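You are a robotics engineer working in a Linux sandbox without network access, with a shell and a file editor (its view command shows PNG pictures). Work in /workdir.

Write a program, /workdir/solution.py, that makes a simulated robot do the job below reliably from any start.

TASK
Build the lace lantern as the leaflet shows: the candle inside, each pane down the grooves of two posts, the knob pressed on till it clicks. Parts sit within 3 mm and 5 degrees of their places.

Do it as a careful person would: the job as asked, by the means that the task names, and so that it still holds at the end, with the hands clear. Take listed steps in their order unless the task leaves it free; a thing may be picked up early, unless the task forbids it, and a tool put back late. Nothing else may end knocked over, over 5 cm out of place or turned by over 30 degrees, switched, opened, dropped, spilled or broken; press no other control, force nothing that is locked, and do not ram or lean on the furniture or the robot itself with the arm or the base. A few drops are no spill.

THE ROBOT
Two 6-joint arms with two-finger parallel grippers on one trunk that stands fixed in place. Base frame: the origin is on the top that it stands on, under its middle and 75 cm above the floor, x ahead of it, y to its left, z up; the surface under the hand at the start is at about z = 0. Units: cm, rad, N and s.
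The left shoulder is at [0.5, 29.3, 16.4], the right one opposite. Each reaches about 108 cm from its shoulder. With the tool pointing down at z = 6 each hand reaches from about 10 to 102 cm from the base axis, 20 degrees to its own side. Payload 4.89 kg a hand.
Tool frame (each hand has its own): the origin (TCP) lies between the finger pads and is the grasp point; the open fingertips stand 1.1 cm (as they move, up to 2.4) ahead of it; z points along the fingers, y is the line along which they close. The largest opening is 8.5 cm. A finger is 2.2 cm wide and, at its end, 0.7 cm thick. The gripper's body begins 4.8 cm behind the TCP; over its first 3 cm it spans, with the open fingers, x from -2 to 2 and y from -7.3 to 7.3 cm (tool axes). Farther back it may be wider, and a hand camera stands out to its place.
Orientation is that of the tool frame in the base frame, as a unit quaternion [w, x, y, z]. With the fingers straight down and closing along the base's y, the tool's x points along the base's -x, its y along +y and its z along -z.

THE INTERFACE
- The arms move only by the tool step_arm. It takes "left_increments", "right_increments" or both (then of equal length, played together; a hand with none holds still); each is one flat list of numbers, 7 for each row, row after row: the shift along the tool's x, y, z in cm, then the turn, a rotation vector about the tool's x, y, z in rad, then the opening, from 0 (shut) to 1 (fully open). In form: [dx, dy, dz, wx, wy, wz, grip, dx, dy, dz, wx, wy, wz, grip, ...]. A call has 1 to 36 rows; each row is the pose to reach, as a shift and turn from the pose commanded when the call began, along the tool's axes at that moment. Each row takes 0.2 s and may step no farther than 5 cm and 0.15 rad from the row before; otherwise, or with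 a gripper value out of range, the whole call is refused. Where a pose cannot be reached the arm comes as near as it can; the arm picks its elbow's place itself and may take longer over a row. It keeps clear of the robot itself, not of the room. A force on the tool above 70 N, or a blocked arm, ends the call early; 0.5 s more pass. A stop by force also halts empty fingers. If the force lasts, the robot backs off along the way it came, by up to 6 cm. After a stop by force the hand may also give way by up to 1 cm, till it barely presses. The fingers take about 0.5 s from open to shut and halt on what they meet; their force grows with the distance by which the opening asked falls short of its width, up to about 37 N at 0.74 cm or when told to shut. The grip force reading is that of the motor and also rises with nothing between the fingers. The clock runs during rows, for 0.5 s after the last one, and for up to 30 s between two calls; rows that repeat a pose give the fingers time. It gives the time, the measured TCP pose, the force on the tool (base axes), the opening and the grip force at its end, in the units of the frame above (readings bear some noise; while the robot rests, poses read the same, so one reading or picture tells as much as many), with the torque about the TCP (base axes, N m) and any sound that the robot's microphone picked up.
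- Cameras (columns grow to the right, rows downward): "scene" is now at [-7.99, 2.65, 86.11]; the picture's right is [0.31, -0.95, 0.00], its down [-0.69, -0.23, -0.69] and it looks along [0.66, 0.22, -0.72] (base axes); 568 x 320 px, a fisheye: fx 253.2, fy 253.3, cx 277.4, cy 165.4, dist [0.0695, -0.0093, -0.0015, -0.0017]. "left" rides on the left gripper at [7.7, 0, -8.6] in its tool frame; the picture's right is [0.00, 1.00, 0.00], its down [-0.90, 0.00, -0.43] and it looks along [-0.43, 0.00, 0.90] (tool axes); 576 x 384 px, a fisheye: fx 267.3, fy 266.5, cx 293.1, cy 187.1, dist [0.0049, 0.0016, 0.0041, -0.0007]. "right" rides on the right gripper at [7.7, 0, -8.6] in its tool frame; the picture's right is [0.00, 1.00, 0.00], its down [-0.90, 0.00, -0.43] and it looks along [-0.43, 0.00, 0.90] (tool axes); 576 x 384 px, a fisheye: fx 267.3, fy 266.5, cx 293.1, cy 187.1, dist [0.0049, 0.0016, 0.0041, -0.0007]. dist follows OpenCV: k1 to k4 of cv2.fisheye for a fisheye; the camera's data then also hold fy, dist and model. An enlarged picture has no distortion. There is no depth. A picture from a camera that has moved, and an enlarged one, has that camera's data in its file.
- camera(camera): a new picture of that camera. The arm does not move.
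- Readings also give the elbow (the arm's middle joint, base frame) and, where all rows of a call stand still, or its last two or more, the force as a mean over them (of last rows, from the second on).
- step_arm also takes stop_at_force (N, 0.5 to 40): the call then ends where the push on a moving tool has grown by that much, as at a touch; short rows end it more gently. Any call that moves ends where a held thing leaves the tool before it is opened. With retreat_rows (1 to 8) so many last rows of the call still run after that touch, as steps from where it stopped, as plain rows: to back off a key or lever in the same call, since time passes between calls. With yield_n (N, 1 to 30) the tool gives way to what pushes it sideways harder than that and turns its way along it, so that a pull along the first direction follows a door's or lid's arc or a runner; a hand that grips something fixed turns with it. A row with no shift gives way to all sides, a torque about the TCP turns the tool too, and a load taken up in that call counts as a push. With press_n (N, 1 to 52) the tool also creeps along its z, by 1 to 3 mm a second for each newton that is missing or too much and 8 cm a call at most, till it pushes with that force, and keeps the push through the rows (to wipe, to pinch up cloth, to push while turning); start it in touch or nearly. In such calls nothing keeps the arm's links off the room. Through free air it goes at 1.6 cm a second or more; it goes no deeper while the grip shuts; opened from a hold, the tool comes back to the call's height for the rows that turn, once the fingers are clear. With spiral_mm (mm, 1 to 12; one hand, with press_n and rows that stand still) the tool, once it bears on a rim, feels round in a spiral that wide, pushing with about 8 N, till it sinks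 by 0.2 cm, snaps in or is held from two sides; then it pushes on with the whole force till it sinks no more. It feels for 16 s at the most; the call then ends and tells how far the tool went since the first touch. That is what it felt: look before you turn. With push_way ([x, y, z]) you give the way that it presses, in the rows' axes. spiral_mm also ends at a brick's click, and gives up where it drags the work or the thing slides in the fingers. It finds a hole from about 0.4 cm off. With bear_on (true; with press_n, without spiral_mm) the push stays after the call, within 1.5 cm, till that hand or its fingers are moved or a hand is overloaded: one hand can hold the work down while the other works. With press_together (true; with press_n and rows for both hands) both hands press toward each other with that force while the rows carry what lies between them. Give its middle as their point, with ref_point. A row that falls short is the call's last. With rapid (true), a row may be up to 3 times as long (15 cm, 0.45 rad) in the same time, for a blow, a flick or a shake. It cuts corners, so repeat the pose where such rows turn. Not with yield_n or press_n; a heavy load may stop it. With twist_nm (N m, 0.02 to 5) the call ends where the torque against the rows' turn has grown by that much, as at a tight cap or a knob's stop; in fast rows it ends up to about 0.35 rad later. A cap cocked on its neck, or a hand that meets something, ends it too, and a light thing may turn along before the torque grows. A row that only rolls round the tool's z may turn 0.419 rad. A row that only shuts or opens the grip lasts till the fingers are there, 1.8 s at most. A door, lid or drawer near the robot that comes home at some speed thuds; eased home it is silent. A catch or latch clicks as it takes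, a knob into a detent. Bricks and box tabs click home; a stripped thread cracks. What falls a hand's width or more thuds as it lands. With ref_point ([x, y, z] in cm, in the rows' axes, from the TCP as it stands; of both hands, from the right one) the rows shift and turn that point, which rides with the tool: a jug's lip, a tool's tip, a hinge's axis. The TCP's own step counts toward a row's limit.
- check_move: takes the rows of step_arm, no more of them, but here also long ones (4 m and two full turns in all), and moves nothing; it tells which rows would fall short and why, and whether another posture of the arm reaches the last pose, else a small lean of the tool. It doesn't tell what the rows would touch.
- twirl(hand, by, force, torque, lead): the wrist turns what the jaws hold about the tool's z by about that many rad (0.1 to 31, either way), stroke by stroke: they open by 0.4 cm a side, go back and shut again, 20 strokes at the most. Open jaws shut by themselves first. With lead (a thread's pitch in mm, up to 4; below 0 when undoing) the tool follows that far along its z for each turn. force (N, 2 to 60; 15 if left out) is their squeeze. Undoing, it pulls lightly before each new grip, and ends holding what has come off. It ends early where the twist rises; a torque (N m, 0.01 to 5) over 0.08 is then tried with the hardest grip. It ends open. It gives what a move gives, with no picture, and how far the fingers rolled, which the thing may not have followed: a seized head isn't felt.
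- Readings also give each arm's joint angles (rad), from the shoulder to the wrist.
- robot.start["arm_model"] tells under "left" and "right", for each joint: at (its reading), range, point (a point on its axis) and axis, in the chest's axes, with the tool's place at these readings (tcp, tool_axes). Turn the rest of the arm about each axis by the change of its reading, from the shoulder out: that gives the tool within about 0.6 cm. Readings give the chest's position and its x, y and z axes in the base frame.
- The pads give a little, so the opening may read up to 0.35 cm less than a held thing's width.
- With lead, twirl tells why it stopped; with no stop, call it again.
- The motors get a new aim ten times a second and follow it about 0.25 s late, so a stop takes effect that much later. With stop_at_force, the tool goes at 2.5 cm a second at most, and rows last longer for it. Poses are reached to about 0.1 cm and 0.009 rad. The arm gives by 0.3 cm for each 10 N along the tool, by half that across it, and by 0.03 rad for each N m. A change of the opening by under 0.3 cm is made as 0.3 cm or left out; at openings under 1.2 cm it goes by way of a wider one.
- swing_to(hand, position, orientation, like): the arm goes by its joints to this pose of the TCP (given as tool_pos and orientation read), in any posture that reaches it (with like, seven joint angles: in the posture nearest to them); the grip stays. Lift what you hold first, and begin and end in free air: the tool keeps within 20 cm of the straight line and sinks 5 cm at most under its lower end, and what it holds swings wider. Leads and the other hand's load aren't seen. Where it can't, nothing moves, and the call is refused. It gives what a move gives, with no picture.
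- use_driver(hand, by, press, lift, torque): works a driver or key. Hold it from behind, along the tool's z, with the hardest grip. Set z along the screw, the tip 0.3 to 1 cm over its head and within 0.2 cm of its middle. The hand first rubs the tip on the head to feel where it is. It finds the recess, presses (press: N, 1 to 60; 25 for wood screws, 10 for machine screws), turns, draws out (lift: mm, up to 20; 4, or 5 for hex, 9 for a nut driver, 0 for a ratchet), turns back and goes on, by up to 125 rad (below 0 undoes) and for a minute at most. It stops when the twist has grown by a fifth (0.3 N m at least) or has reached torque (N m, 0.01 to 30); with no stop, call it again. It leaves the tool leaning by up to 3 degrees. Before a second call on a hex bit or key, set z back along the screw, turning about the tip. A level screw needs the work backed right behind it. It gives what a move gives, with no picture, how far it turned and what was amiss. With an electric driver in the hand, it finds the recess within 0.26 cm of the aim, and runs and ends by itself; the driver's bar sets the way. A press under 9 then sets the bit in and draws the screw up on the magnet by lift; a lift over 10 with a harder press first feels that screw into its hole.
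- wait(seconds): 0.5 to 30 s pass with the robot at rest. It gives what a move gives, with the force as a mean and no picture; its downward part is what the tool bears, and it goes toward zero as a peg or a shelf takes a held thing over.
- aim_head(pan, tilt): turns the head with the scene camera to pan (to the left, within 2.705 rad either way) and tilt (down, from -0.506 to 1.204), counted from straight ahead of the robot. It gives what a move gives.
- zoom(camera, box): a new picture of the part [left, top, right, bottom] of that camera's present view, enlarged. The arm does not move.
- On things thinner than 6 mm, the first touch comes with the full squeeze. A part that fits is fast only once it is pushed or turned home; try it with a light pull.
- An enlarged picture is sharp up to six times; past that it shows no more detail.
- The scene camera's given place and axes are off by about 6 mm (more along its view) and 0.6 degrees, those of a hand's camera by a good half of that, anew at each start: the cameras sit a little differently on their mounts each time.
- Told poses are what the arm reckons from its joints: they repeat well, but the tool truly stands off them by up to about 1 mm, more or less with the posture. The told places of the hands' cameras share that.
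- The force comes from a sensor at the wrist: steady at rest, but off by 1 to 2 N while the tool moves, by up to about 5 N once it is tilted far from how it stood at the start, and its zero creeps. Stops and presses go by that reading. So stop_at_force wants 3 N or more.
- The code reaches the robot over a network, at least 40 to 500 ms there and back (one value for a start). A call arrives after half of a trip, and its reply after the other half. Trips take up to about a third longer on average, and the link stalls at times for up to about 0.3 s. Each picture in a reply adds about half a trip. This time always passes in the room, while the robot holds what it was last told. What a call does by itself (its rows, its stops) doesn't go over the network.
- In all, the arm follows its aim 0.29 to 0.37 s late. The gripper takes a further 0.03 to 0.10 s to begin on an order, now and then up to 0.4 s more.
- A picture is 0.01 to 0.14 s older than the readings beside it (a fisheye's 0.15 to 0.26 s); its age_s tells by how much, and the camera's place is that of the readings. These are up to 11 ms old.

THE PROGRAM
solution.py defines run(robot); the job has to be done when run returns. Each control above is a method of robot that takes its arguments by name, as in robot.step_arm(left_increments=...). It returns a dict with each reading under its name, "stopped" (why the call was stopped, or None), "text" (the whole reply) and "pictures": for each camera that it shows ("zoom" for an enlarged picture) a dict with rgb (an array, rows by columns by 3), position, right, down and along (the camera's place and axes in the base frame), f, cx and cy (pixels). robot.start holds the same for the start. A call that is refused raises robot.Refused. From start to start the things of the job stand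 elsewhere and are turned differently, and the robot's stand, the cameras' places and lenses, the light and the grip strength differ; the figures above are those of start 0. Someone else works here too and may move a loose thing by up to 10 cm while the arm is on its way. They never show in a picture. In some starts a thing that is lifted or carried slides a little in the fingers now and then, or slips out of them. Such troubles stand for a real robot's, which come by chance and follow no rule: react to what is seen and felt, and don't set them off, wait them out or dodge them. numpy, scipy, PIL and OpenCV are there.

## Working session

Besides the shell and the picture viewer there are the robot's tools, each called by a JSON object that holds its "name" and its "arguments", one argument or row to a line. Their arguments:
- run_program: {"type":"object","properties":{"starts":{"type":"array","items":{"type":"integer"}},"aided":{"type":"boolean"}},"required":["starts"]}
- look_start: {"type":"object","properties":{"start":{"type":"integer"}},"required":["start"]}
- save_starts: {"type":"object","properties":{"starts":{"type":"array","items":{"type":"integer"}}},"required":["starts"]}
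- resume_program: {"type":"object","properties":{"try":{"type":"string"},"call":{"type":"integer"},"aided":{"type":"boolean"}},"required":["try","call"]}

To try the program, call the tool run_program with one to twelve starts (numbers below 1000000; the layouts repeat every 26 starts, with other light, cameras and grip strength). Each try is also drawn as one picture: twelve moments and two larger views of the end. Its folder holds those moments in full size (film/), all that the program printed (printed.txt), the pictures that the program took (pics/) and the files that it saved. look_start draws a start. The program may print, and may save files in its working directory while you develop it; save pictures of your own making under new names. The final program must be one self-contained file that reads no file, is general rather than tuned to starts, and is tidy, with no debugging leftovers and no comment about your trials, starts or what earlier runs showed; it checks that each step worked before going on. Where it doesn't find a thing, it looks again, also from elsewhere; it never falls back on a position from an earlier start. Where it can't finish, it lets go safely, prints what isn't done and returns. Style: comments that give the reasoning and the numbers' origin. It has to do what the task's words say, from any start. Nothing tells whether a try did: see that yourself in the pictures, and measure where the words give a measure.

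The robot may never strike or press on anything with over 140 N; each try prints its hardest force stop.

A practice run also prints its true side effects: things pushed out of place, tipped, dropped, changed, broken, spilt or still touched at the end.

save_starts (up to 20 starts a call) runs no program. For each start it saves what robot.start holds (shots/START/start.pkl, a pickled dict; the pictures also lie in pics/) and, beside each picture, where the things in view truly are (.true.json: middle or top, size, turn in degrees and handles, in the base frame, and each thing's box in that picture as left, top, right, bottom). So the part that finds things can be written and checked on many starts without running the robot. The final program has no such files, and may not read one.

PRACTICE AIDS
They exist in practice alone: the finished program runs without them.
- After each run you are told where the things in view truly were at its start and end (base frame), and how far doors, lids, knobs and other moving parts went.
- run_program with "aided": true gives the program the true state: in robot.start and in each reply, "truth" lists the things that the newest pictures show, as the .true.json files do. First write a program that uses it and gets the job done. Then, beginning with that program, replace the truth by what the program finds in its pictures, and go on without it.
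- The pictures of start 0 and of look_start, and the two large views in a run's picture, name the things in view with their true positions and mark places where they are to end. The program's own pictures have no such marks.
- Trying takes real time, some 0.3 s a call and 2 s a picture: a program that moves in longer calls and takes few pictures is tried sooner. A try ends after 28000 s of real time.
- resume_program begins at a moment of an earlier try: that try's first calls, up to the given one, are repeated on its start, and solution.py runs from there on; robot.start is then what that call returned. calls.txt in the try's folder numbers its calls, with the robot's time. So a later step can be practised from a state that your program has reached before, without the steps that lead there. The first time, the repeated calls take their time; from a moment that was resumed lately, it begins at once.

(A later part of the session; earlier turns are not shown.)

```bash
cd /workdir/dev; cat p0_head.py p1_geom.py p2_view.py
```

```text
"""Builds the lace lantern."""
import contextlib
import copy
import itertools

import cv2
import numpy as np
from numpy.linalg import inv as inverse
from scipy.spatial.transform import Rotation

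# --------------------------------------------------------------------------
# Poses: 4 x 4 matrices, in cm
# --------------------------------------------------------------------------

UP = np.array([0.0, 0.0, 1.0])
QUARTER = np.pi / 2


def pose(position=(0, 0, 0), turn=(0, 0, 0)):
    """The pose at a position, turned by a rotation vector."""
    T = np.eye(4)
    angle = np.linalg.norm(turn)
    if angle > 0:
        T[:3, :3] = cv2.Rodrigues(np.asarray(turn, float))[0]
    T[:3, 3] = position
    return T


def level(x, y, z, yaw=0.0):
    return pose((x, y, z), (0, 0, yaw))


def carry(T, points):
    return np.asarray(points, float) @ T[:3, :3].T + T[:3, 3]


def shifted(T, shift):
    result = T.copy()
    result[:3, 3] += shift
    return result


def turn_of(T):
    return Rotation.from_matrix(T[:3, :3]).as_rotvec()


def yaw_of(T):
    return np.arctan2(T[1, 0], T[0, 0])


def tilt_of(T):
    return np.arccos(np.clip(T[2, 2], -1, 1))


def wrap(angle, period=2 * np.pi):
    return (angle + period / 2) % period - period / 2


def unit(vectors):
    vectors = np.asarray(vectors, float)
    return vectors / np.maximum(np.linalg.norm(vectors, axis=-1, keepdims=True), 1e-12)


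def fingers_down(position, yaw, lean=0.0):
    """Tool pose with the fingers down; its camera is on the side opposite to the heading `yaw`.

    A positive lean turns the fingers, about their closing line, toward the camera's side."""
    return level(*position, yaw) @ pose(turn=(0, np.pi + lean, 0))


# --------------------------------------------------------------------------
# Pictures
# --------------------------------------------------------------------------

class View:
    """A picture with its camera. `told` is the camera's pose as the robot gives it."""

    def __init__(self, picture, mount=np.eye(4)):
        self.rgb = np.asarray(picture["rgb"])
        self.told = np.eye(4)
        axes = np.column_stack([picture["right"], picture["down"], picture["along"]])
        left, _, right = np.linalg.svd(axes)
        self.told[:3, :3], self.told[:3, 3] = left @ right, picture["position"]
        self.focal = np.array([picture["f"], picture.get("fy", picture["f"])], float)
        self.centre = np.array([picture["cx"], picture["cy"]], float)
        self.fisheye = np.asarray(picture["dist"]) if picture.get("model") == "fisheye" else None
        self.size = np.array(self.rgb.shape[1::-1])
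        self.smooth = cv2.GaussianBlur(self.rgb.astype(np.float32), (0, 0), 0.8)
        self.screens, self.table = [], None
        self.remount(mount)

    def remount(self, mount):
        self.camera = self.told @ mount
        self.eye = self.camera[:3, 3]

    def project(self, points):
        local = (np.asarray(points, float) - self.eye) @ self.camera[:3, :3]
        if self.fisheye is None:
            scale = 1 / np.maximum(local[..., 2], 1e-3)
        else:
            radius = np.maximum(np.hypot(local[..., 0], local[..., 1]), 1e-9)
            angle = np.minimum(np.arctan2(radius, local[..., 2]), 1.45)
            scale = self.bent(angle) / radius
        return local[..., :2] * scale[..., None] * self.focal + self.centre

    def bent(self, angle):
        k, square = self.fisheye, angle * angle
        return angle * (1 + square * (k[0] + square * (k[1] + square * (k[2] + square * k[3]))))

    def rays(self, pixels):
        flat = (np.asarray(pixels, float) - self.centre) / self.focal
        if self.fisheye is not None:
            radius = np.maximum(np.linalg.norm(flat, axis=-1), 1e-9)
            angles = np.linspace(0, 1.45, 300)
            flat = flat * (np.tan(np.interp(radius, self.bent(angles), angles)) / radius)[..., None]
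        return unit(np.concatenate([flat, np.ones_like(flat[..., :1])], -1) @ self.camera[:3, :3].T)

    def on_plane(self, pixels, height):
        rays = self.rays(pixels)
        return self.eye + rays * ((height - self.eye[2]) / np.minimum(rays[..., 2], -1e-3))[..., None]

    def holds(self, pixels, border=2):
        return np.all((pixels >= border) & (pixels <= self.size - 1 - border), axis=-1)

    def pixels_per_cm(self, point):
        return self.focal[0] / np.linalg.norm(point - self.eye)

    def shows(self, points, screens=(), grow=0.03):
        """Which points lie in the picture with neither the robot nor one of `screens` before them."""
        shown = self.holds(self.project(points), 3)
        if self.fisheye is not None:
            shown &= unit(points - self.eye) @ self.camera[:3, 2] > 0.55      # the lens's circle ends at 1 rad
        for screen in [*self.screens, *screens]:
            shown[shown] = ~screen.hides(points[shown], self.eye, grow)
        return shown

    def tints(self):
        """Log ratios of red and of blue to green, and the log of green. They are counted from the
        table top's ratios, which cancels the camera's cast."""
        red, green, blue = np.moveaxis(np.log(self.smooth + 4), 2, 0)
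        return red - green - self.table[0], blue - green - self.table[1], green

    def colour(self, name):
        """Where the picture has a colour class."""
        warm, cold, green = self.tints()
        return {"wood": (np.abs(warm) < 0.1) & (np.abs(cold) < 0.12) & (green > np.log(35)),
                "pale": (warm < -0.11) & (warm > -0.38) & (cold > -0.05) & (green > np.log(95)),
                "mint": (warm < -0.37) & (green > np.log(50)) & (cold < 0.32),
                "gold": (cold < -0.22) & (warm < 0.25) & (green > np.log(35)),
                "red": (warm + cold > 0.12) & (warm > -0.08) & (green > np.log(30))}[name]


def sample(image, pixels):
    """Bilinear samples of an image at an array of pixels of any shape."""
    flat = np.asarray(pixels, np.float32).reshape(-1, 2)
    padded = np.zeros((-(-max(len(flat), 1) // 1024) * 1024, 2), np.float32)
    padded[:len(flat)] = flat
    values = cv2.remap(image, padded.reshape(-1, 1024, 2), None, cv2.INTER_LINEAR,
                       borderMode=cv2.BORDER_REPLICATE)
    return values.reshape((-1,) + image.shape[2:])[:len(flat)].reshape(pixels.shape[:-1] + image.shape[2:])


# --------------------------------------------------------------------------
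# Shapes: the edges a part shows and the solids that hide things behind them
# --------------------------------------------------------------------------

class Solid:
    """A convex solid, normals . x <= offsets."""

    def __init__(self, normals, offsets):
        self.normals, self.offsets = np.asarray(normals, float), np.asarray(offsets, float)

    @staticmethod
    def box(low, high):
        return Solid(np.vstack([np.eye(3), -np.eye(3)]), np.r_[high, -np.asarray(low, float)])

    @staticmethod
    def taper(sides, radius0, z0, radius1, z1):
        """A frustum about z; the radii reach to the middles of its sides."""
        angles = 2 * np.pi * np.arange(sides) / sides
        slope = (radius1 - radius0) / (z1 - z0)
        normals = np.c_[np.cos(angles), np.sin(angles), np.full(sides, -slope)] / np.hypot(1, slope)
        offsets = np.full(sides, (radius0 - slope * z0) / np.hypot(1, slope))
        return Solid(np.vstack([normals, UP, -UP]), np.r_[offsets, z1, -z0])

    def moved(self, T):
        normals = self.normals @ T[:3, :3].T
        return Solid(normals, self.offsets + normals @ T[:3, 3])

    def hides(self, points, eye, grow=0.0):
        """Whether the lines from the points to the eye pass through the solid."""
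        room = self.offsets + grow - points @ self.normals.T
        rate = (eye - points) @ self.normals.T
        when = room / np.where(np.abs(rate) < 1e-9, 1e-9, rate)
        enter = np.where(rate < 0, when, 0).max(-1)
        leave = np.where(rate >= 0, when, 1).min(-1)
        return np.maximum(enter, 0) < np.minimum(leave, 1)


class Balls:
    """Spheres that hide things, for the robot's own links."""

    def __init__(self, middles, radii):
        self.middles, self.radii = middles, radii

    def hides(self, points, eye, grow=0.0):
        sight, middles = points - eye, self.middles - eye
        length = np.linalg.norm(sight, axis=1, keepdims=True)
        along = np.clip(sight / length @ middles.T, 0, None)
        nearest = np.minimum(along, length)
        gap = np.sum(middles ** 2, 1) - along ** 2 + (along - nearest) ** 2
        return np.any(gap < (self.radii + grow) ** 2, axis=1)


class Shape:
    def __init__(self):
        self.points, self.tangents = np.zeros((0, 3)), np.zeros((0, 3))
        self.barrels, self.solids = [], []

    def line(self, start, end, step):
        """An edge, sampled away from its ends, where other edges disturb the picture."""
        start, end = np.asarray(start, float), np.asarray(end, float)
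        count = max(2, int(round(np.linalg.norm(end - start) / step)))
        share = (np.arange(count) + 1) / (count + 1)
        self.add(start + share[:, None] * (end - start), np.tile(unit(end - start), (count, 1)))

    def loop(self, corners, step):
        for start, end in zip(corners, np.roll(corners, -1, axis=0)):
            self.line(start, end, step)

    def ring(self, radius, z, count, x=0.0, y=0.0):
        angles = 2 * np.pi * np.arange(count) / count
        cos, sin = np.cos(angles), np.sin(angles)
        self.add(np.c_[x + radius * cos, y + radius * sin, np.full(count, z)], np.c_[-sin, cos, 0 * cos])

    def barrel(self, radius0, z0, radius1, z1, count):
        """A round wall about z: its outline depends on where it is seen from."""
        self.barrels.append((radius0, z0, radius1, z1, count))
        self.solids.append(Solid.taper(20, radius0 * 0.985, z0, radius1 * 0.985, z1))

    def add(self, points, tangents):
        self.points = np.vstack([self.points, points])
        self.tangents = np.vstack([self.tangents, tangents])

    def edges(self, eye):
        """Edge points and directions that the shape itself leaves in view of an eye in its frame."""
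        points, tangents = [self.points], [self.tangents]
        for radius0, z0, radius1, z1, count in self.barrels:
            at_eye = radius0 + (radius1 - radius0) * (eye[2] - z0) / (z1 - z0)
            distance = np.hypot(eye[0], eye[1])
            if abs(at_eye) < distance:
                share = (np.arange(count) + 1) / (count + 1)
                for side in (-1, 1):
                    angle = np.arctan2(eye[1], eye[0]) + side * np.arccos(at_eye / distance)
                    way = np.array([np.cos(angle), np.sin(angle), 0])
                    start, end = radius0 * way + z0 * UP, radius1 * way + z1 * UP
                    points.append(start + share[:, None] * (end - start))
                    tangents.append(np.tile(unit(end - start), (count, 1)))
        points, tangents = np.vstack(points), np.vstack(tangents)
        hidden = np.zeros(len(points), bool)
        for solid in self.solids:
            hidden |= solid.hides(points, eye, -0.01)
        return points[~hidden], tangents[~hidden]


def square(half, z, x=0.0, y=0.0):
    return np.array([[x + half, y + half, z], [x - half, y + half, z],
                     [x - half, y - half, z], [x + half, y - half, z]])


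# --------------------------------------------------------------------------
# Fitting a shape's edges to pictures
# --------------------------------------------------------------------------

def outline(view, shape, T, screens):
    """A shape's edge points in view, their pixels, the edges' directions there, and the share in view."""
    points, tangents = shape.edges(carry(inverse(T), view.eye))
    world = carry(T, points)
    pixels = view.project(world)
    along = view.project(carry(T, points + 0.01 * tangents)) - pixels
    shown = view.shows(world, screens)
    # Edges seen nearly end on have no direction in the picture.
    keep = shown & (np.linalg.norm(along, axis=1) > 0.001 * view.pixels_per_cm(T[:3, 3]))
    return points[keep], pixels[keep], unit(along[keep]), shown.mean()


class Match:
    """For each edge point of a shape in view, the picture's edges across it within `reach` px."""

    def __init__(self, view, shape, T, reach, screens=()):
        self.view = view
        self.points, self.pixels, along, self.share = outline(view, shape, T, screens)
        self.normals = np.c_[-along[:, 1], along[:, 0]]
        steps = np.arange(-np.ceil(reach) - 2, np.ceil(reach) + 2.1, 1.0)
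        across = self.pixels[:, None] + steps[:, None] * self.normals[:, None]
        profile = sum(sample(view.smooth, across + slide * along[:, None]) for slide in (-1.5, 0, 1.5)) / 3
        slope = np.linalg.norm(profile[:, 2:] - profile[:, :-2], axis=2) / 2
        before, middle, after = slope[:, :-2], slope[:, 1:-1], slope[:, 2:]
        peak = (middle >= before) & (middle > after) & (middle > FAINTEST_EDGE)
        self.offsets = steps[2:-2] + 0.5 * (before - after) / np.minimum(before - 2 * middle + after, -1e-6) * peak
        self.strength = np.where(peak, middle / (middle + CLEAR_EDGE), 0)

    def shift(self, T):
        """How far, across the edges, the points have moved in the picture at another pose."""
        return np.sum((self.view.project(carry(T, self.points)) - self.pixels) * self.normals, axis=1)

    def misfit(self, T, spread):
        """Distance to each point's likeliest edge, and the weight that this pairing deserves."""
        gaps = self.shift(T)[:, None] - self.offsets
        likely = self.strength / (1 + (gaps / spread) ** 2) ** 2
        best = np.arange(len(gaps)), likely.argmax(axis=1)
        return gaps[best], likely[best]


FAINTEST_EDGE = 2.0     # grey levels per px; grain and wood pattern mostly stay below this
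CLEAR_EDGE = 6.0        # an edge this steep gets half of the full weight


def settle(matches, place, start, slack, spread, rounds=6):
    """Gauss-Newton on the numbers x, with a prior of width `slack` about 0.

    place(x) gives the shape's pose for every match. Returns x and its covariance."""
    x, slack = np.array(start, float), np.asarray(slack, float)
    free = np.flatnonzero(slack > 0)
    for _ in range(rounds):
        poses = place(x)
        pairs = [m.misfit(T, spread) for m, T in zip(matches, poses)]
        gaps, weights = (np.concatenate(column) for column in zip(*pairs))
        here = np.concatenate([m.shift(T) for m, T in zip(matches, poses)])
        columns = []
        for index in free:
            nudged = x.copy()
            nudged[index] += 1e-4
            columns.append((np.concatenate([m.shift(T) for m, T in zip(matches, place(nudged))]) - here) / 1e-4)
        J = np.column_stack(columns)
        weights = weights / spread ** 2
        information = J.T @ (J * weights[:, None]) + np.diag(slack[free] ** -2.0)
        x[free] -= np.linalg.solve(information, J.T @ (weights * gaps) + x[free] / slack[free] ** 2)
    place(x)
    doubt = np.zeros(len(x))
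    doubt[free] = np.sqrt(np.diag(np.linalg.inv(information)))
    return x, doubt
```

```bash
cd /workdir/dev; cat p3_parts.py p4_reach.py
```

```text
# --------------------------------------------------------------------------
# The kit. Sizes are in cm, measured in enlarged pictures of the parts. Each
# part's frame has its origin in the middle of its underside, with z up.
# --------------------------------------------------------------------------

PITCH = 5.2             # sockets, panes and frame holes lie this far from the lantern's axis
BASE_TOP = 2.2
POST_TOP = 14.2         # over the table, with the post in its socket


def circle(radius, z, count=12):
    angles = 2 * np.pi * (np.arange(count) + 0.5) / count
    return np.c_[radius * np.cos(angles), radius * np.sin(angles), np.full(count, z)]


def base_shape():
    shape = Shape()
    shape.loop(square(7.5, BASE_TOP), 0.5)
    for x, y, _ in square(PITCH, 0):
        shape.loop(square(0.615, BASE_TOP - 0.11, x, y), 0.4)       # throat, under the chamfer
    shape.solids.append(Solid.box([-7.5, -7.5, 0], [7.5, 7.5, BASE_TOP - 0.12]))
    return shape


def cup_shape():
    shape = Shape()
    shape.ring(2.4, 1.7, 48)
    shape.ring(2.1, 1.7, 16)
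    shape.ring(2.4, 0.0, 24)
    shape.barrel(2.4, 0.0, 2.4, 1.7, 3)
    return shape


def candle_shape():
    shape = Shape()
    shape.ring(1.9, 4.4, 40)
    shape.ring(1.9, 0.0, 24)
    shape.barrel(1.9, 0.0, 1.9, 4.4, 8)
    shape.barrel(0.45, 5.1, 0.08, 6.4, 3)                           # the flame
    return shape


def post_shape():
    """The grooves face +x and +y: 0.4 wide, 0.5 deep, flaring to 0.77 at the top."""
    shape = Shape()
    half, mouth, floor, foot, top = 0.9, 0.385, 0.4, 1.5, 13.5
    outline = [(-half, -half), (half, -half), (half, -mouth), (floor, -mouth), (floor, mouth), (half, mouth),
               (half, half), (mouth, half), (mouth, floor), (-mouth, floor), (-mouth, half), (-half, half)]
    shape.loop(np.array([(x, y, top) for x, y in outline]), 0.2)
    shape.loop(square(half, foot), 0.4)
    for corner in square(half, foot):
        shape.line(corner, corner + (top - foot) * UP, 1.0)
    for side in (-0.2, 0.2):
        shape.line((half, side, foot), (half, side, top - 0.7), 1.5)
        shape.line((side, half, foot), (side, half, top - 0.7), 1.5)
    shape.solids += [Solid.box([-half, -half, foot], [half, half, top]), Solid.taper(8, 0.37, top, 0.25, 14.6)]
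    return shape


def pane_shape():
    shape = Shape()
    half, thick, top, bevel = 4.75, 0.15, 11.95, 0.35
    for y in (-thick, thick):
        shape.line((bevel - half, y, top), (half - bevel, y, top), 0.45)
        for x in (-half, half):
            shape.line((x, y, bevel), (x, y, top - bevel), 1.0)
    for side in (-1, 1):
        for x, z in ((half - bevel, top), (half, top - bevel), (half, bevel)):
            shape.line((side * x, -thick, z), (side * x, thick, z), 0.1)
    shape.solids += [Solid.box([-half, -thick, bevel], [half, thick, top - bevel]),
                     Solid.box([bevel - half, -thick, 0], [half - bevel, thick, top])]
    return shape


def frame_shape():
    shape = Shape()
    shape.loop(square(6.5, 1.2), 0.6)
    shape.loop(square(3.9, 1.2), 0.6)
    shape.loop(square(6.5, 0.0), 1.5)
    for quarter in range(4):
        turned = level(0, 0, 0, quarter * QUARTER)
        shape.ring(0.62, 1.2, 6, *carry(turned, (PITCH, PITCH, 0))[:2])
        shape.solids.append(Solid.box([3.9, -6.5, 0], [6.5, 6.5, 1.2]).moved(turned))
    return shape


def roof_shape():
    """A plug 0.9 tall under the eaves fits the frame's window; the collar carries the knob's pin."""
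    shape = Shape()
    shape.loop(square(6.0, 1.3), 0.5)
    shape.loop(square(6.0, 0.9), 1.5)
    for eave, ridge in zip(square(6.0, 1.3), square(1.6, 4.1)):
        shape.line(eave, ridge, 1.2)
    shape.ring(1.3, 6.0, 20)
    shape.barrel(1.3, 4.1, 1.3, 6.0, 3)
    shape.barrel(0.3, 6.0, 0.3, 6.8, 2)
    shape.solids += [Solid.taper(4, 6.0, 0.9, 6.0, 1.3), Solid.taper(4, 6.0, 1.3, 1.6, 4.1)]
    return shape


def knob_shape():
    shape = Shape()
    shape.ring(1.38, 2.6, 36)
    shape.ring(1.38, 1.4, 36)
    shape.ring(0.8, 0.0, 12)
    shape.barrel(1.38, 1.4, 1.38, 2.6, 4)
    shape.barrel(1.38, 2.6, 0.53, 3.13, 2)
    shape.barrel(0.8, 0.0, 0.8, 1.4, 3)
    return shape


def board_shape():
    shape = Shape()
    shape.loop(square(6.0, 2.2), 1.0)
    for x, y, _ in square(3.0, 0):
        shape.loop(square(0.615, 2.09, x, y), 0.4)
    shape.solids.append(Solid.box([-6, -6, 0], [6, 6, 2.08]))
    return shape


RACK_SLOTS = (-6.75, -2.25, 2.25, 6.75)


def rack_shape():
    shape = Shape()
    shape.loop(square(1, 3.0) * (4, 9, 1), 1.0)
    for y, side in itertools.product(RACK_SLOTS, (-0.2, 0.2)):
        shape.line((-4, y + side, 3), (4, y + side, 3), 1.6)
    shape.solids.append(Solid.box([-4, -9, 0], [4, 9, 3]))
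    return shape


def pads_shape():
    """The finger pads as the hand's camera sees them at the full opening, in the tool frame."""
    shape = Shape()
    half, rubber, tip, root = 4.26, 0.16, 1.04, -2.71
    for side in (-1, 1):
        shape.line((1.097, side * (half + rubber), tip - 0.5), (1.097, side * (half + rubber), root), 0.15)
        shape.line((-1.097, side * half, tip - 0.5), (-1.097, side * half, root), 0.15)
        shape.line((-0.7, side * half, tip), (0.7, side * half, tip), 0.1)
        shape.line((1.097, side * (half + rubber), root), (1.097, side * (half + 0.67), root), 0.06)
        shape.line((-1.097, side * half, root), (-1.097, side * (half + 0.25), root), 0.06)
    return shape


LEAFLET_FACE = pose((0, -9.8, 0.5), (np.radians(60), 0, 0))         # an A3 sheet leaning back on a stand


def leaflet_shape():
    shape = Shape()
    shape.loop(carry(LEAFLET_FACE, [(-21, 0, 0), (21, 0, 0), (21, 30, 0), (-21, 30, 0)]), 1.2)
    shape.solids.append(Solid.box([-21, 0, -0.3], [21, 30, 0]).moved(LEAFLET_FACE))
    return shape


def block(low, high, T=np.eye(4)):
    """A box for clearance checks: its middle's pose and its half sizes."""
    low, high = np.asarray(low, float), np.asarray(high, float)
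    return T @ pose((low + high) / 2), (high - low) / 2


def column(half, z0, z1):
    return block((-half, -half, z0), (half, half, z1))


class Kind:
    """What is known of one kind of thing.

    colour: its colour class; period: the yaw after which it looks the same (0 if round);
    skin: points on it that show that colour; halo: points just off it, which don't;
    blocks: boxes around it; holds: the kind and the poses of the parts that stand in it."""

    def __init__(self, name, shape, colour, period, skin, halo, blocks, holds=(None, ())):
        self.name, self.shape, self.colour, self.period = name, shape, colour, period
        self.skin, self.halo = np.reshape(skin, (-1, 3)), np.reshape(halo, (-1, 3))
        self.blocks, self.holds = blocks, holds
        # Points at most 2.5 cm apart that fill its boxes.
        self.points = np.vstack([carry(T, list(itertools.product(*(np.linspace(-h, h, 2 + int(h / 1.25)) for h in half))))
                                 for T, half in blocks])
        self.height = self.points[:, 2].max()


class Piece:
    """One thing on the table. While it stands in a `holder` (the board, the rack or the lantern's base),
    `place` is its proper pose in that holder's frame."""

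    def __init__(self, kind, T):
        self.kind, self.T = kind, T
        self.holder = self.place = None
        self.astray = False         # it has left the fingers or its place, and T no longer holds

    def seat(self, holder, place):
        self.holder, self.place, self.T = holder, place, holder.T @ place

    def built_in(self):
        return self.holder is not None and self.holder.kind is BASE

    def stands(self):
        """Whether it stands upright on the table, rather than lying as it fell."""
        return tilt_of(self.T) < 0.05 and self.T[2, 3] < 0.5

    def lies_at(self, T):
        """Whether it is within the job's 3 mm and 5 degrees of a pose; a round part may be turned about its axis."""
        off = inverse(T) @ self.T
        turn = np.linalg.norm(turn_of(off)) if self.kind.period else tilt_of(off)
        return np.linalg.norm(self.middle() - carry(T, self.kind.height / 2 * UP)) < 0.3 and turn < np.radians(5)

    def middle(self):
        return carry(self.T, self.kind.height / 2 * UP)

    def solids(self):
        return [solid.moved(self.T) for solid in self.kind.shape.solids]

    def blocks(self):
        return [(self.T @ T, half) for T, half in self.kind.blocks]

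    def points(self):
        return carry(self.T, self.kind.points)


BASE = Kind("base", base_shape(), "pale", QUARTER,
            np.vstack([circle(4.0, 2.2, 8), square(6.7, 2.2), circle(6.7, 2.2, 12)]),
            np.vstack([circle(11.5, 2.2), square(9, 2.2)]), [column(7.5, 0, 2.2)])
CUP = Kind("cup", cup_shape(), "gold", 0, np.vstack([circle(2.1, 1.7), circle(1, 1, 4)]), circle(3.9, 1.0),
           [column(2.4, 0, 1.7)])
CANDLE = Kind("candle", candle_shape(), "pale", 0, np.vstack([circle(1.4, 4.4, 8), circle(1.2, 2, 6)]),
              circle(3.8, 2.5), [column(1.9, 0, 4.4), column(0.5, 4.4, 6.4)])
POST = Kind("post", post_shape(), "mint", QUARTER, [(0, 0, z) for z in (4, 6.5, 9, 11.5)], [],
            [column(0.9, 1.5, 13.5), column(0.6, 0, 14.65)])
PANE = Kind("pane", pane_shape(), "red", np.pi,
            [(x, 0, z) for x in (-4.2, 0, 4.2) for z in (10.6, 11.5)] + [(-4.2, 0, 6), (4.2, 0, 6)], [],
            [block((-4.75, -0.15, 0), (4.75, 0.15, 11.95))])
FRAME = Kind("frame", frame_shape(), "mint", QUARTER,
             [carry(level(0, 0, 0, k * QUARTER), [(5.2, y, 1.2) for y in (-3.6, -1.2, 1.2, 3.6)]) for k in range(4)],
             np.vstack([circle(2.5, 1.2, 6), circle(10, 1.2, 8)]),
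             [block((3.9, -6.5, 0), (6.5, 6.5, 1.2), level(0, 0, 0, k * QUARTER)) for k in range(4)])
ROOF = Kind("roof", roof_shape(), "pale", QUARTER,
            np.vstack([circle(3.0, 3.0, 6), circle(5.2, 1.7, 8), square(5.2, 1.7)]),
            np.vstack([circle(9.5, 1.3), square(7.2, 1.3)]),
            [column(6.0, 0, 2.0), column(4.9, 0, 3.0), column(3.3, 0, 3.6), column(2.4, 0, 4.1),
             column(1.3, 0, 6.0), column(0.3, 0, 7.0)])
KNOB = Kind("knob", knob_shape(), "gold", 0, np.vstack([circle(1.0, 2.2, 8), circle(0.4, 2.8, 3)]), circle(2.8, 1.8),
            [column(0.8, 0, 1.4), column(1.4, 1.4, 3.13)])
BOARD = Kind("post board", board_shape(), "mint", QUARTER, [], [(0, 0, 7), *circle(7.5, 7, 8)],
             [column(6, 0, 2.2)], (POST, [level(x, y, 0.7) for x, y, _ in square(3, 0)]))
RACK = Kind("pane rack", rack_shape(), "red", np.pi, [], square(1, 11.5) * (6.5, 8, 1),
            [block((-4, -9, 0), (4, 9, 3))], (PANE, [level(0, y, 0.6) for y in RACK_SLOTS]))
PADS = Kind("finger pads", pads_shape(), None, 0, [], [], [block((-1.1, -5, -2.7), (1.1, 5, 1.1))])
LEAFLET = Kind("leaflet", leaflet_shape(), "pale", 2 * np.pi,
               carry(LEAFLET_FACE, [(x, y, 0) for x in (-19, -9, 0, 9, 19) for y in (2, 10, 26)]),
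               [(x, -13, 0) for x in (-18, -9, 0, 9, 18)] + [(-24, -8, 0), (24, -8, 0)],
               [block((-21, 0, -4), (21, 30, 0), LEAFLET_FACE), block((-21, 2, 0), (21, 10, 22))])


# --------------------------------------------------------------------------
# Reach and clearance. The controller doesn't keep the arms off the room, so
# every move is first tried on this model. Lengths follow the robot's arm_model.
# --------------------------------------------------------------------------

UPPER_ARM, FOREARM, WRIST, HAND = 42.5, 39.2, 10.0, 24.2
SHOULDER_IN, ELBOW_IN, WRIST_IN = 13.8, 0.7, 13.4       # sideways offsets, toward the trunk
SHOULDER_SWEEP = 21.8                                   # the shoulder's cap circles this far out
# The joints' ranges less a reserve, and short of the stretched elbow and the folded wrist.
JOINT_LOW = np.array([-2.9, -1.0, 0.3, -1.1, 0.35, -2.95])
JOINT_HIGH = np.array([2.9, 1.9, 2.8, 4.7, 2.79, 2.95])
LINK_RADII = np.array([6.0, 5.5, 6.0, 4.3, 4.3, 4.3, 4.3])
LINK_SPHERES = (4, 8, 4, 9, 4, 3, 5)
FULL_OPENING = 8.52
LINK_MARGIN = 1.2       # covers the links' estimated thickness and a first sighting's error
SELF_MARGIN = 3.2       # as much as check_move wants between the open hand and its own arm
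TRAVEL_MARGIN = 2.0     # the hand lags its aim at speed and cuts corners by about 1 cm


def fingertip(width):
    """How far the tips stand ahead of the TCP: they swing on links 5.7 cm long."""
    return 2.4 - 5.7 * (1 - np.sqrt(1 - (width / 11.4 - 0.1) ** 2))


def hand_spheres(*widths):
    """Rows of x, y, z, radius in the tool frame: the camera, then pads and finger links at these openings."""
    spheres = [(7.7, 0, -10.0, 2.8), (4.5, 0, -12.0, 2.8)]
    for width, side in itertools.product(widths, (-1, 1)):
        tip, half = fingertip(width), width / 2
        spheres += [(x, side * (half + radius), tip - back, radius)
                    for x in (-0.65, 0.65) for back, radius in ((0.45, 0.45), (1.7, 0.5), (3.0, 0.65))]
        spheres += [(0, side * (half + 1.6), tip - 5.2, 1.7), (0, side * (4.2 + 0.15 * width), -7.0, 2.1)]
    return np.array(spheres)


class Boxes:
    """Obstacles: boxes, each with a pose, half sizes and a rounding radius."""

    def __init__(self, blocks):
        self.axes = np.hstack([b[0][:3, :3] for b in blocks]).astype(np.float32)
        self.middles = np.concatenate([b[0][:3, 3] @ b[0][:3, :3] for b in blocks]).astype(np.float32)
        self.halves = np.concatenate([b[1] for b in blocks]).astype(np.float32)
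        self.roundings = np.array([b[2] if len(b) > 2 else 0 for b in blocks], np.float32)

    def distances(self, points):
        outside = np.abs(points.reshape(-1, 3).astype(np.float32) @ self.axes - self.middles) - self.halves
        outside = np.maximum(outside, 0) ** 2
        distances = np.sqrt(outside[:, 0::3] + outside[:, 1::3] + outside[:, 2::3]) - self.roundings
        return distances.reshape(points.shape[:-1] + (-1,))


def rod(start, end, radius):
    along = unit(end - start)
    across = unit(np.cross(along, np.eye(3)[np.abs(along).argmin()]))
    T = pose((start + end) / 2)
    T[:3, :3] = np.column_stack([across, np.cross(along, across), along])
    return T, np.array([0, 0, np.linalg.norm(end - start) / 2]), radius


def between(T0, T1, count):
    """Poses on the straight way from one pose to another, both included."""
    turn, shift = turn_of(inverse(T0) @ T1), T1[:3, 3] - T0[:3, 3]
    return np.array([shifted(T0 @ pose(turn=share * turn), share * shift) for share in np.linspace(0, 1, count)])


class Linkage:
    """One arm's six joints, in the posture that it starts in: elbow up, hand below the wrist."""

    def __init__(self, side, root):
        self.side, self.root = side, np.asarray(root, float)
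        self.foot = rod(self.root * (1, 1, 0), self.root + UP, 7.0)

    def plane(self, heading):
        cos, sin = np.cos(heading), np.sin(heading)
        return np.stack([cos, sin, 0 * cos], -1), self.side * np.stack([-sin, cos, 0 * cos], -1)

    def joints(self, poses):
        """Joint rows for tool poses, or None if one is out of reach."""
        poses = np.reshape(poses, (-1, 4, 4))
        x, z = poses[:, :3, 0], poses[:, :3, 2]
        wrist = poses[:, :3, 3] - HAND * z - self.root
        radius = np.hypot(wrist[:, 0], wrist[:, 1])
        if radius.min() < WRIST_IN:
            return None
        heading = np.arctan2(wrist[:, 1], wrist[:, 0]) - self.side * np.arcsin(WRIST_IN / radius)
        ahead, inward = self.plane(heading)
        link = unit(self.side * np.cross(z, inward))
        out, up = np.sum((wrist - WRIST * link) * ahead, 1), wrist[:, 2] - WRIST * link[:, 2]
        elbow = np.arccos(np.clip((out ** 2 + up ** 2 - UPPER_ARM ** 2 - FOREARM ** 2) / (2 * UPPER_ARM * FOREARM), -1, 1))
        lean = np.arctan2(out, up) - np.arctan2(FOREARM * np.sin(elbow), UPPER_ARM + FOREARM * np.cos(elbow))
        dip = np.arctan2(-link[:, 2], np.sum(link * ahead, 1))
        roll = self.side * np.arctan2(np.sum(np.cross(x, link) * z, 1), -np.sum(link * x, 1))
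        q = np.column_stack([wrap(self.side * heading), lean, elbow, lean + elbow - dip,
                             np.arccos(np.clip(np.sum(z * inward, 1), -1, 1)), roll])
        return q if self.sound(q) and np.abs(np.diff(q, axis=0)).max(initial=0) < 1.5 else None

    @staticmethod
    def sound(q):
        """Whether joint rows keep within their ranges and the wrist well ahead of the shoulder's axis:
        over that axis, the controller may flip the arm into another posture."""
        _, lean, elbow, pitch = np.reshape(q, (-1, 6)).T[:4]
        ahead = UPPER_ARM * np.sin(lean) + FOREARM * np.sin(lean + elbow) + WRIST * np.cos(lean + elbow - pitch)
        return np.all((q >= JOINT_LOW) & (q <= JOINT_HIGH)) and ahead.min() > 10

    def chain(self, q):
        """Tool poses for joint rows, and the two ends of each link."""
        turn, lean, elbow, pitch, swivel, roll = np.reshape(q, (-1, 6)).T[:, :, None]
        ahead, inward = self.plane(self.side * turn[:, 0])
        knee = self.root + UPPER_ARM * (np.sin(lean) * ahead + np.cos(lean) * UP)
        cuff = knee + FOREARM * (np.sin(lean + elbow) * ahead + np.cos(lean + elbow) * UP)
        dip = lean + elbow - pitch
        link = np.cos(dip) * ahead - np.sin(dip) * UP
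        z = np.cos(swivel) * inward - np.sin(swivel) * (np.sin(dip) * ahead + np.cos(dip) * UP)
        x = -np.cos(roll) * link - self.side * np.sin(roll) * np.cross(z, link)
        wrist = cuff + WRIST_IN * inward + WRIST * link
        poses = np.tile(np.eye(4), (len(z), 1, 1))
        poses[:, :3] = np.stack([x, np.cross(z, x), z, wrist + HAND * z], -1)
        cap = (SHOULDER_SWEEP - LINK_RADII[0]) * inward
        links = [(self.root + 0 * cap, self.root + cap), (self.root + SHOULDER_IN * inward, knee + SHOULDER_IN * inward),
                 (knee + cap, knee), (knee + ELBOW_IN * inward, cuff + ELBOW_IN * inward),
                 (cuff - inward, cuff + WRIST_IN * inward), (wrist - (WRIST + 2.5) * link, wrist),
                 (wrist - 3 * z, wrist + (HAND - 10) * z)]
        return poses, np.array(links)

    def spheres(self, q, hand):
        """Middles (for each joint row) and radii of the spheres that fill the links and `hand`."""
        poses, links = self.chain(q)
        middles = [start[:, None] + np.linspace(0, 1, count)[:, None] * (end - start)[:, None]
                   for (start, end), count in zip(links, LINK_SPHERES)]
        middles.append(hand[:, :3] @ poses[:, :3, :3].transpose(0, 2, 1) + poses[:, None, :3, 3])
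        return np.concatenate(middles, 1), np.r_[np.repeat(LINK_RADII, LINK_SPHERES), hand[:, 3]]

    def blocks(self, q):
        """The arm as an obstacle."""
        (T,), links = self.chain(q)
        return ([rod(start[0], end[0], radius) for (start, end), radius in zip(links, LINK_RADII)] +
                [block((-2, -7.3, -8), (2, 7.3, 2.4), T), block((0, -2.8, -14), (10.5, 2.8, -7), T)])


class Clearance:
    """How an arm fits among obstacles, with its hand opened to `widths` and the points `load` in it."""

    def __init__(self, linkage, blocks, widths, margin, load=np.zeros((0, 3))):
        self.linkage, self.boxes, self.foot = linkage, Boxes(blocks), Boxes([linkage.foot])
        real = np.vstack([hand_spheres(*widths), np.c_[load, np.zeros(len(load))]])
        # The controller reckons with wide open fingers, so their spheres follow; they only count against the arm.
        self.hand = np.vstack([real, hand_spheres(FULL_OPENING)[2:]])
        self.bulky = sum(LINK_SPHERES) + 2                          # links and camera, before the fingers
        self.wanted = np.r_[np.full(self.bulky, max(LINK_MARGIN, margin - 0.5)), np.full(len(real) - 2, margin),
                            np.full(len(self.hand) - len(real), -99)]

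    def spare(self, q):
        """For each joint row, the room beyond the margin between each sphere and each obstacle."""
        middles, radii = self.linkage.spheres(q, self.hand)
        room = self.boxes.distances(middles) - (radii + self.wanted)[:, None]
        # From the last link on, the arm can also meet its own foot, shoulder and upper arm.
        inner, outer = sum(LINK_SPHERES[:2]), sum(LINK_SPHERES[:-1])
        own = np.linalg.norm(middles[:, outer:, None] - middles[:, None, :inner], axis=3) - radii[:inner]
        own = np.concatenate([own, self.foot.distances(middles[:, outer:])], 2).min(2) - radii[outer:] - SELF_MARGIN
        return np.dstack([room, np.pad(own, ((0, 0), (outer, 0)), constant_values=99)])

    def rating(self, poses):
        """What it costs to work at these poses, and their joint rows: tight spots and joints near their ends count."""
        q = self.linkage.joints(poses)
        if q is None:
            return np.inf, None
        spare = self.spare(q).min(axis=(0, 2))
        room = spare[:self.bulky].min()
        if spare[self.bulky:].min() < 0 or room < -0.6:
            return np.inf, None
        strain = np.maximum(0.3 - np.minimum(q - JOINT_LOW, JOINT_HIGH - q).min(0), 0).sum()
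        return max(2 - room, 0) ** 2 + 6 * strain, q

    def passes(self, rows):
        """Whether joint rows keep the margins, or at least come no closer to anything than the first row."""
        spare = self.spare(rows)
        return np.all(spare >= np.minimum(spare[0], 0) - 0.1)

    def route(self, start, goal, detours=60):
        """Legs of joint rows from one posture to another, or None.

        Where either end is closer to a thing than the margin, the way may be just as close to it."""
        allowed = np.minimum(self.spare(np.array([start, goal])).min(0), 0) - 0.1

        def clear(leg):
            return leg is not None and self.linkage.sound(leg[1:] if len(leg) > 1 else leg) and np.all(self.spare(leg) >= allowed)

        def swing(q0, q1):
            return np.linspace(q0, q1, 2 + int(np.abs(q1 - q0) @ (25, 20, 15, 8, 8, 4)))

        def rise(q, height):
            (T,), _ = self.linkage.chain(q)
            climb = height - T[2, 3]
            return q[None] if climb < 0.5 else self.linkage.joints(between(T, shifted(T, climb * UP), 2 + int(climb / 2)))

        ends = []
        for height in (0, 14, 20, 26, 31, 36, 42, 48):
            first, last = rise(start, height), rise(goal, height)
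            if clear(first) and clear(last):
                ends.append((first, last))
                if clear(swing(first[-1], last[-1])):
                    return [first, swing(first[-1], last[-1]), last[::-1]]
        chance = np.random.default_rng(0)
        for attempt in range(detours if ends else 0):
            first, last = ends[chance.integers(len(ends))]
            # A stop somewhere between the ends, with the hand drawn in or raised.
            via = first[-1] + chance.uniform(-0.2, 1.2, 6) * (last[-1] - first[-1])
            bend = chance.uniform(-0.6, 0.3), chance.uniform(-0.5, 0.5)
            via = np.clip(via + (0, bend[0], bend[1], sum(bend), 0, 0), JOINT_LOW, JOINT_HIGH)
            if clear(via[None]) and clear(swing(first[-1], via)) and clear(swing(via, last[-1])):
                return [first, swing(first[-1], via), swing(via, last[-1]), last[::-1]]
        return None
```

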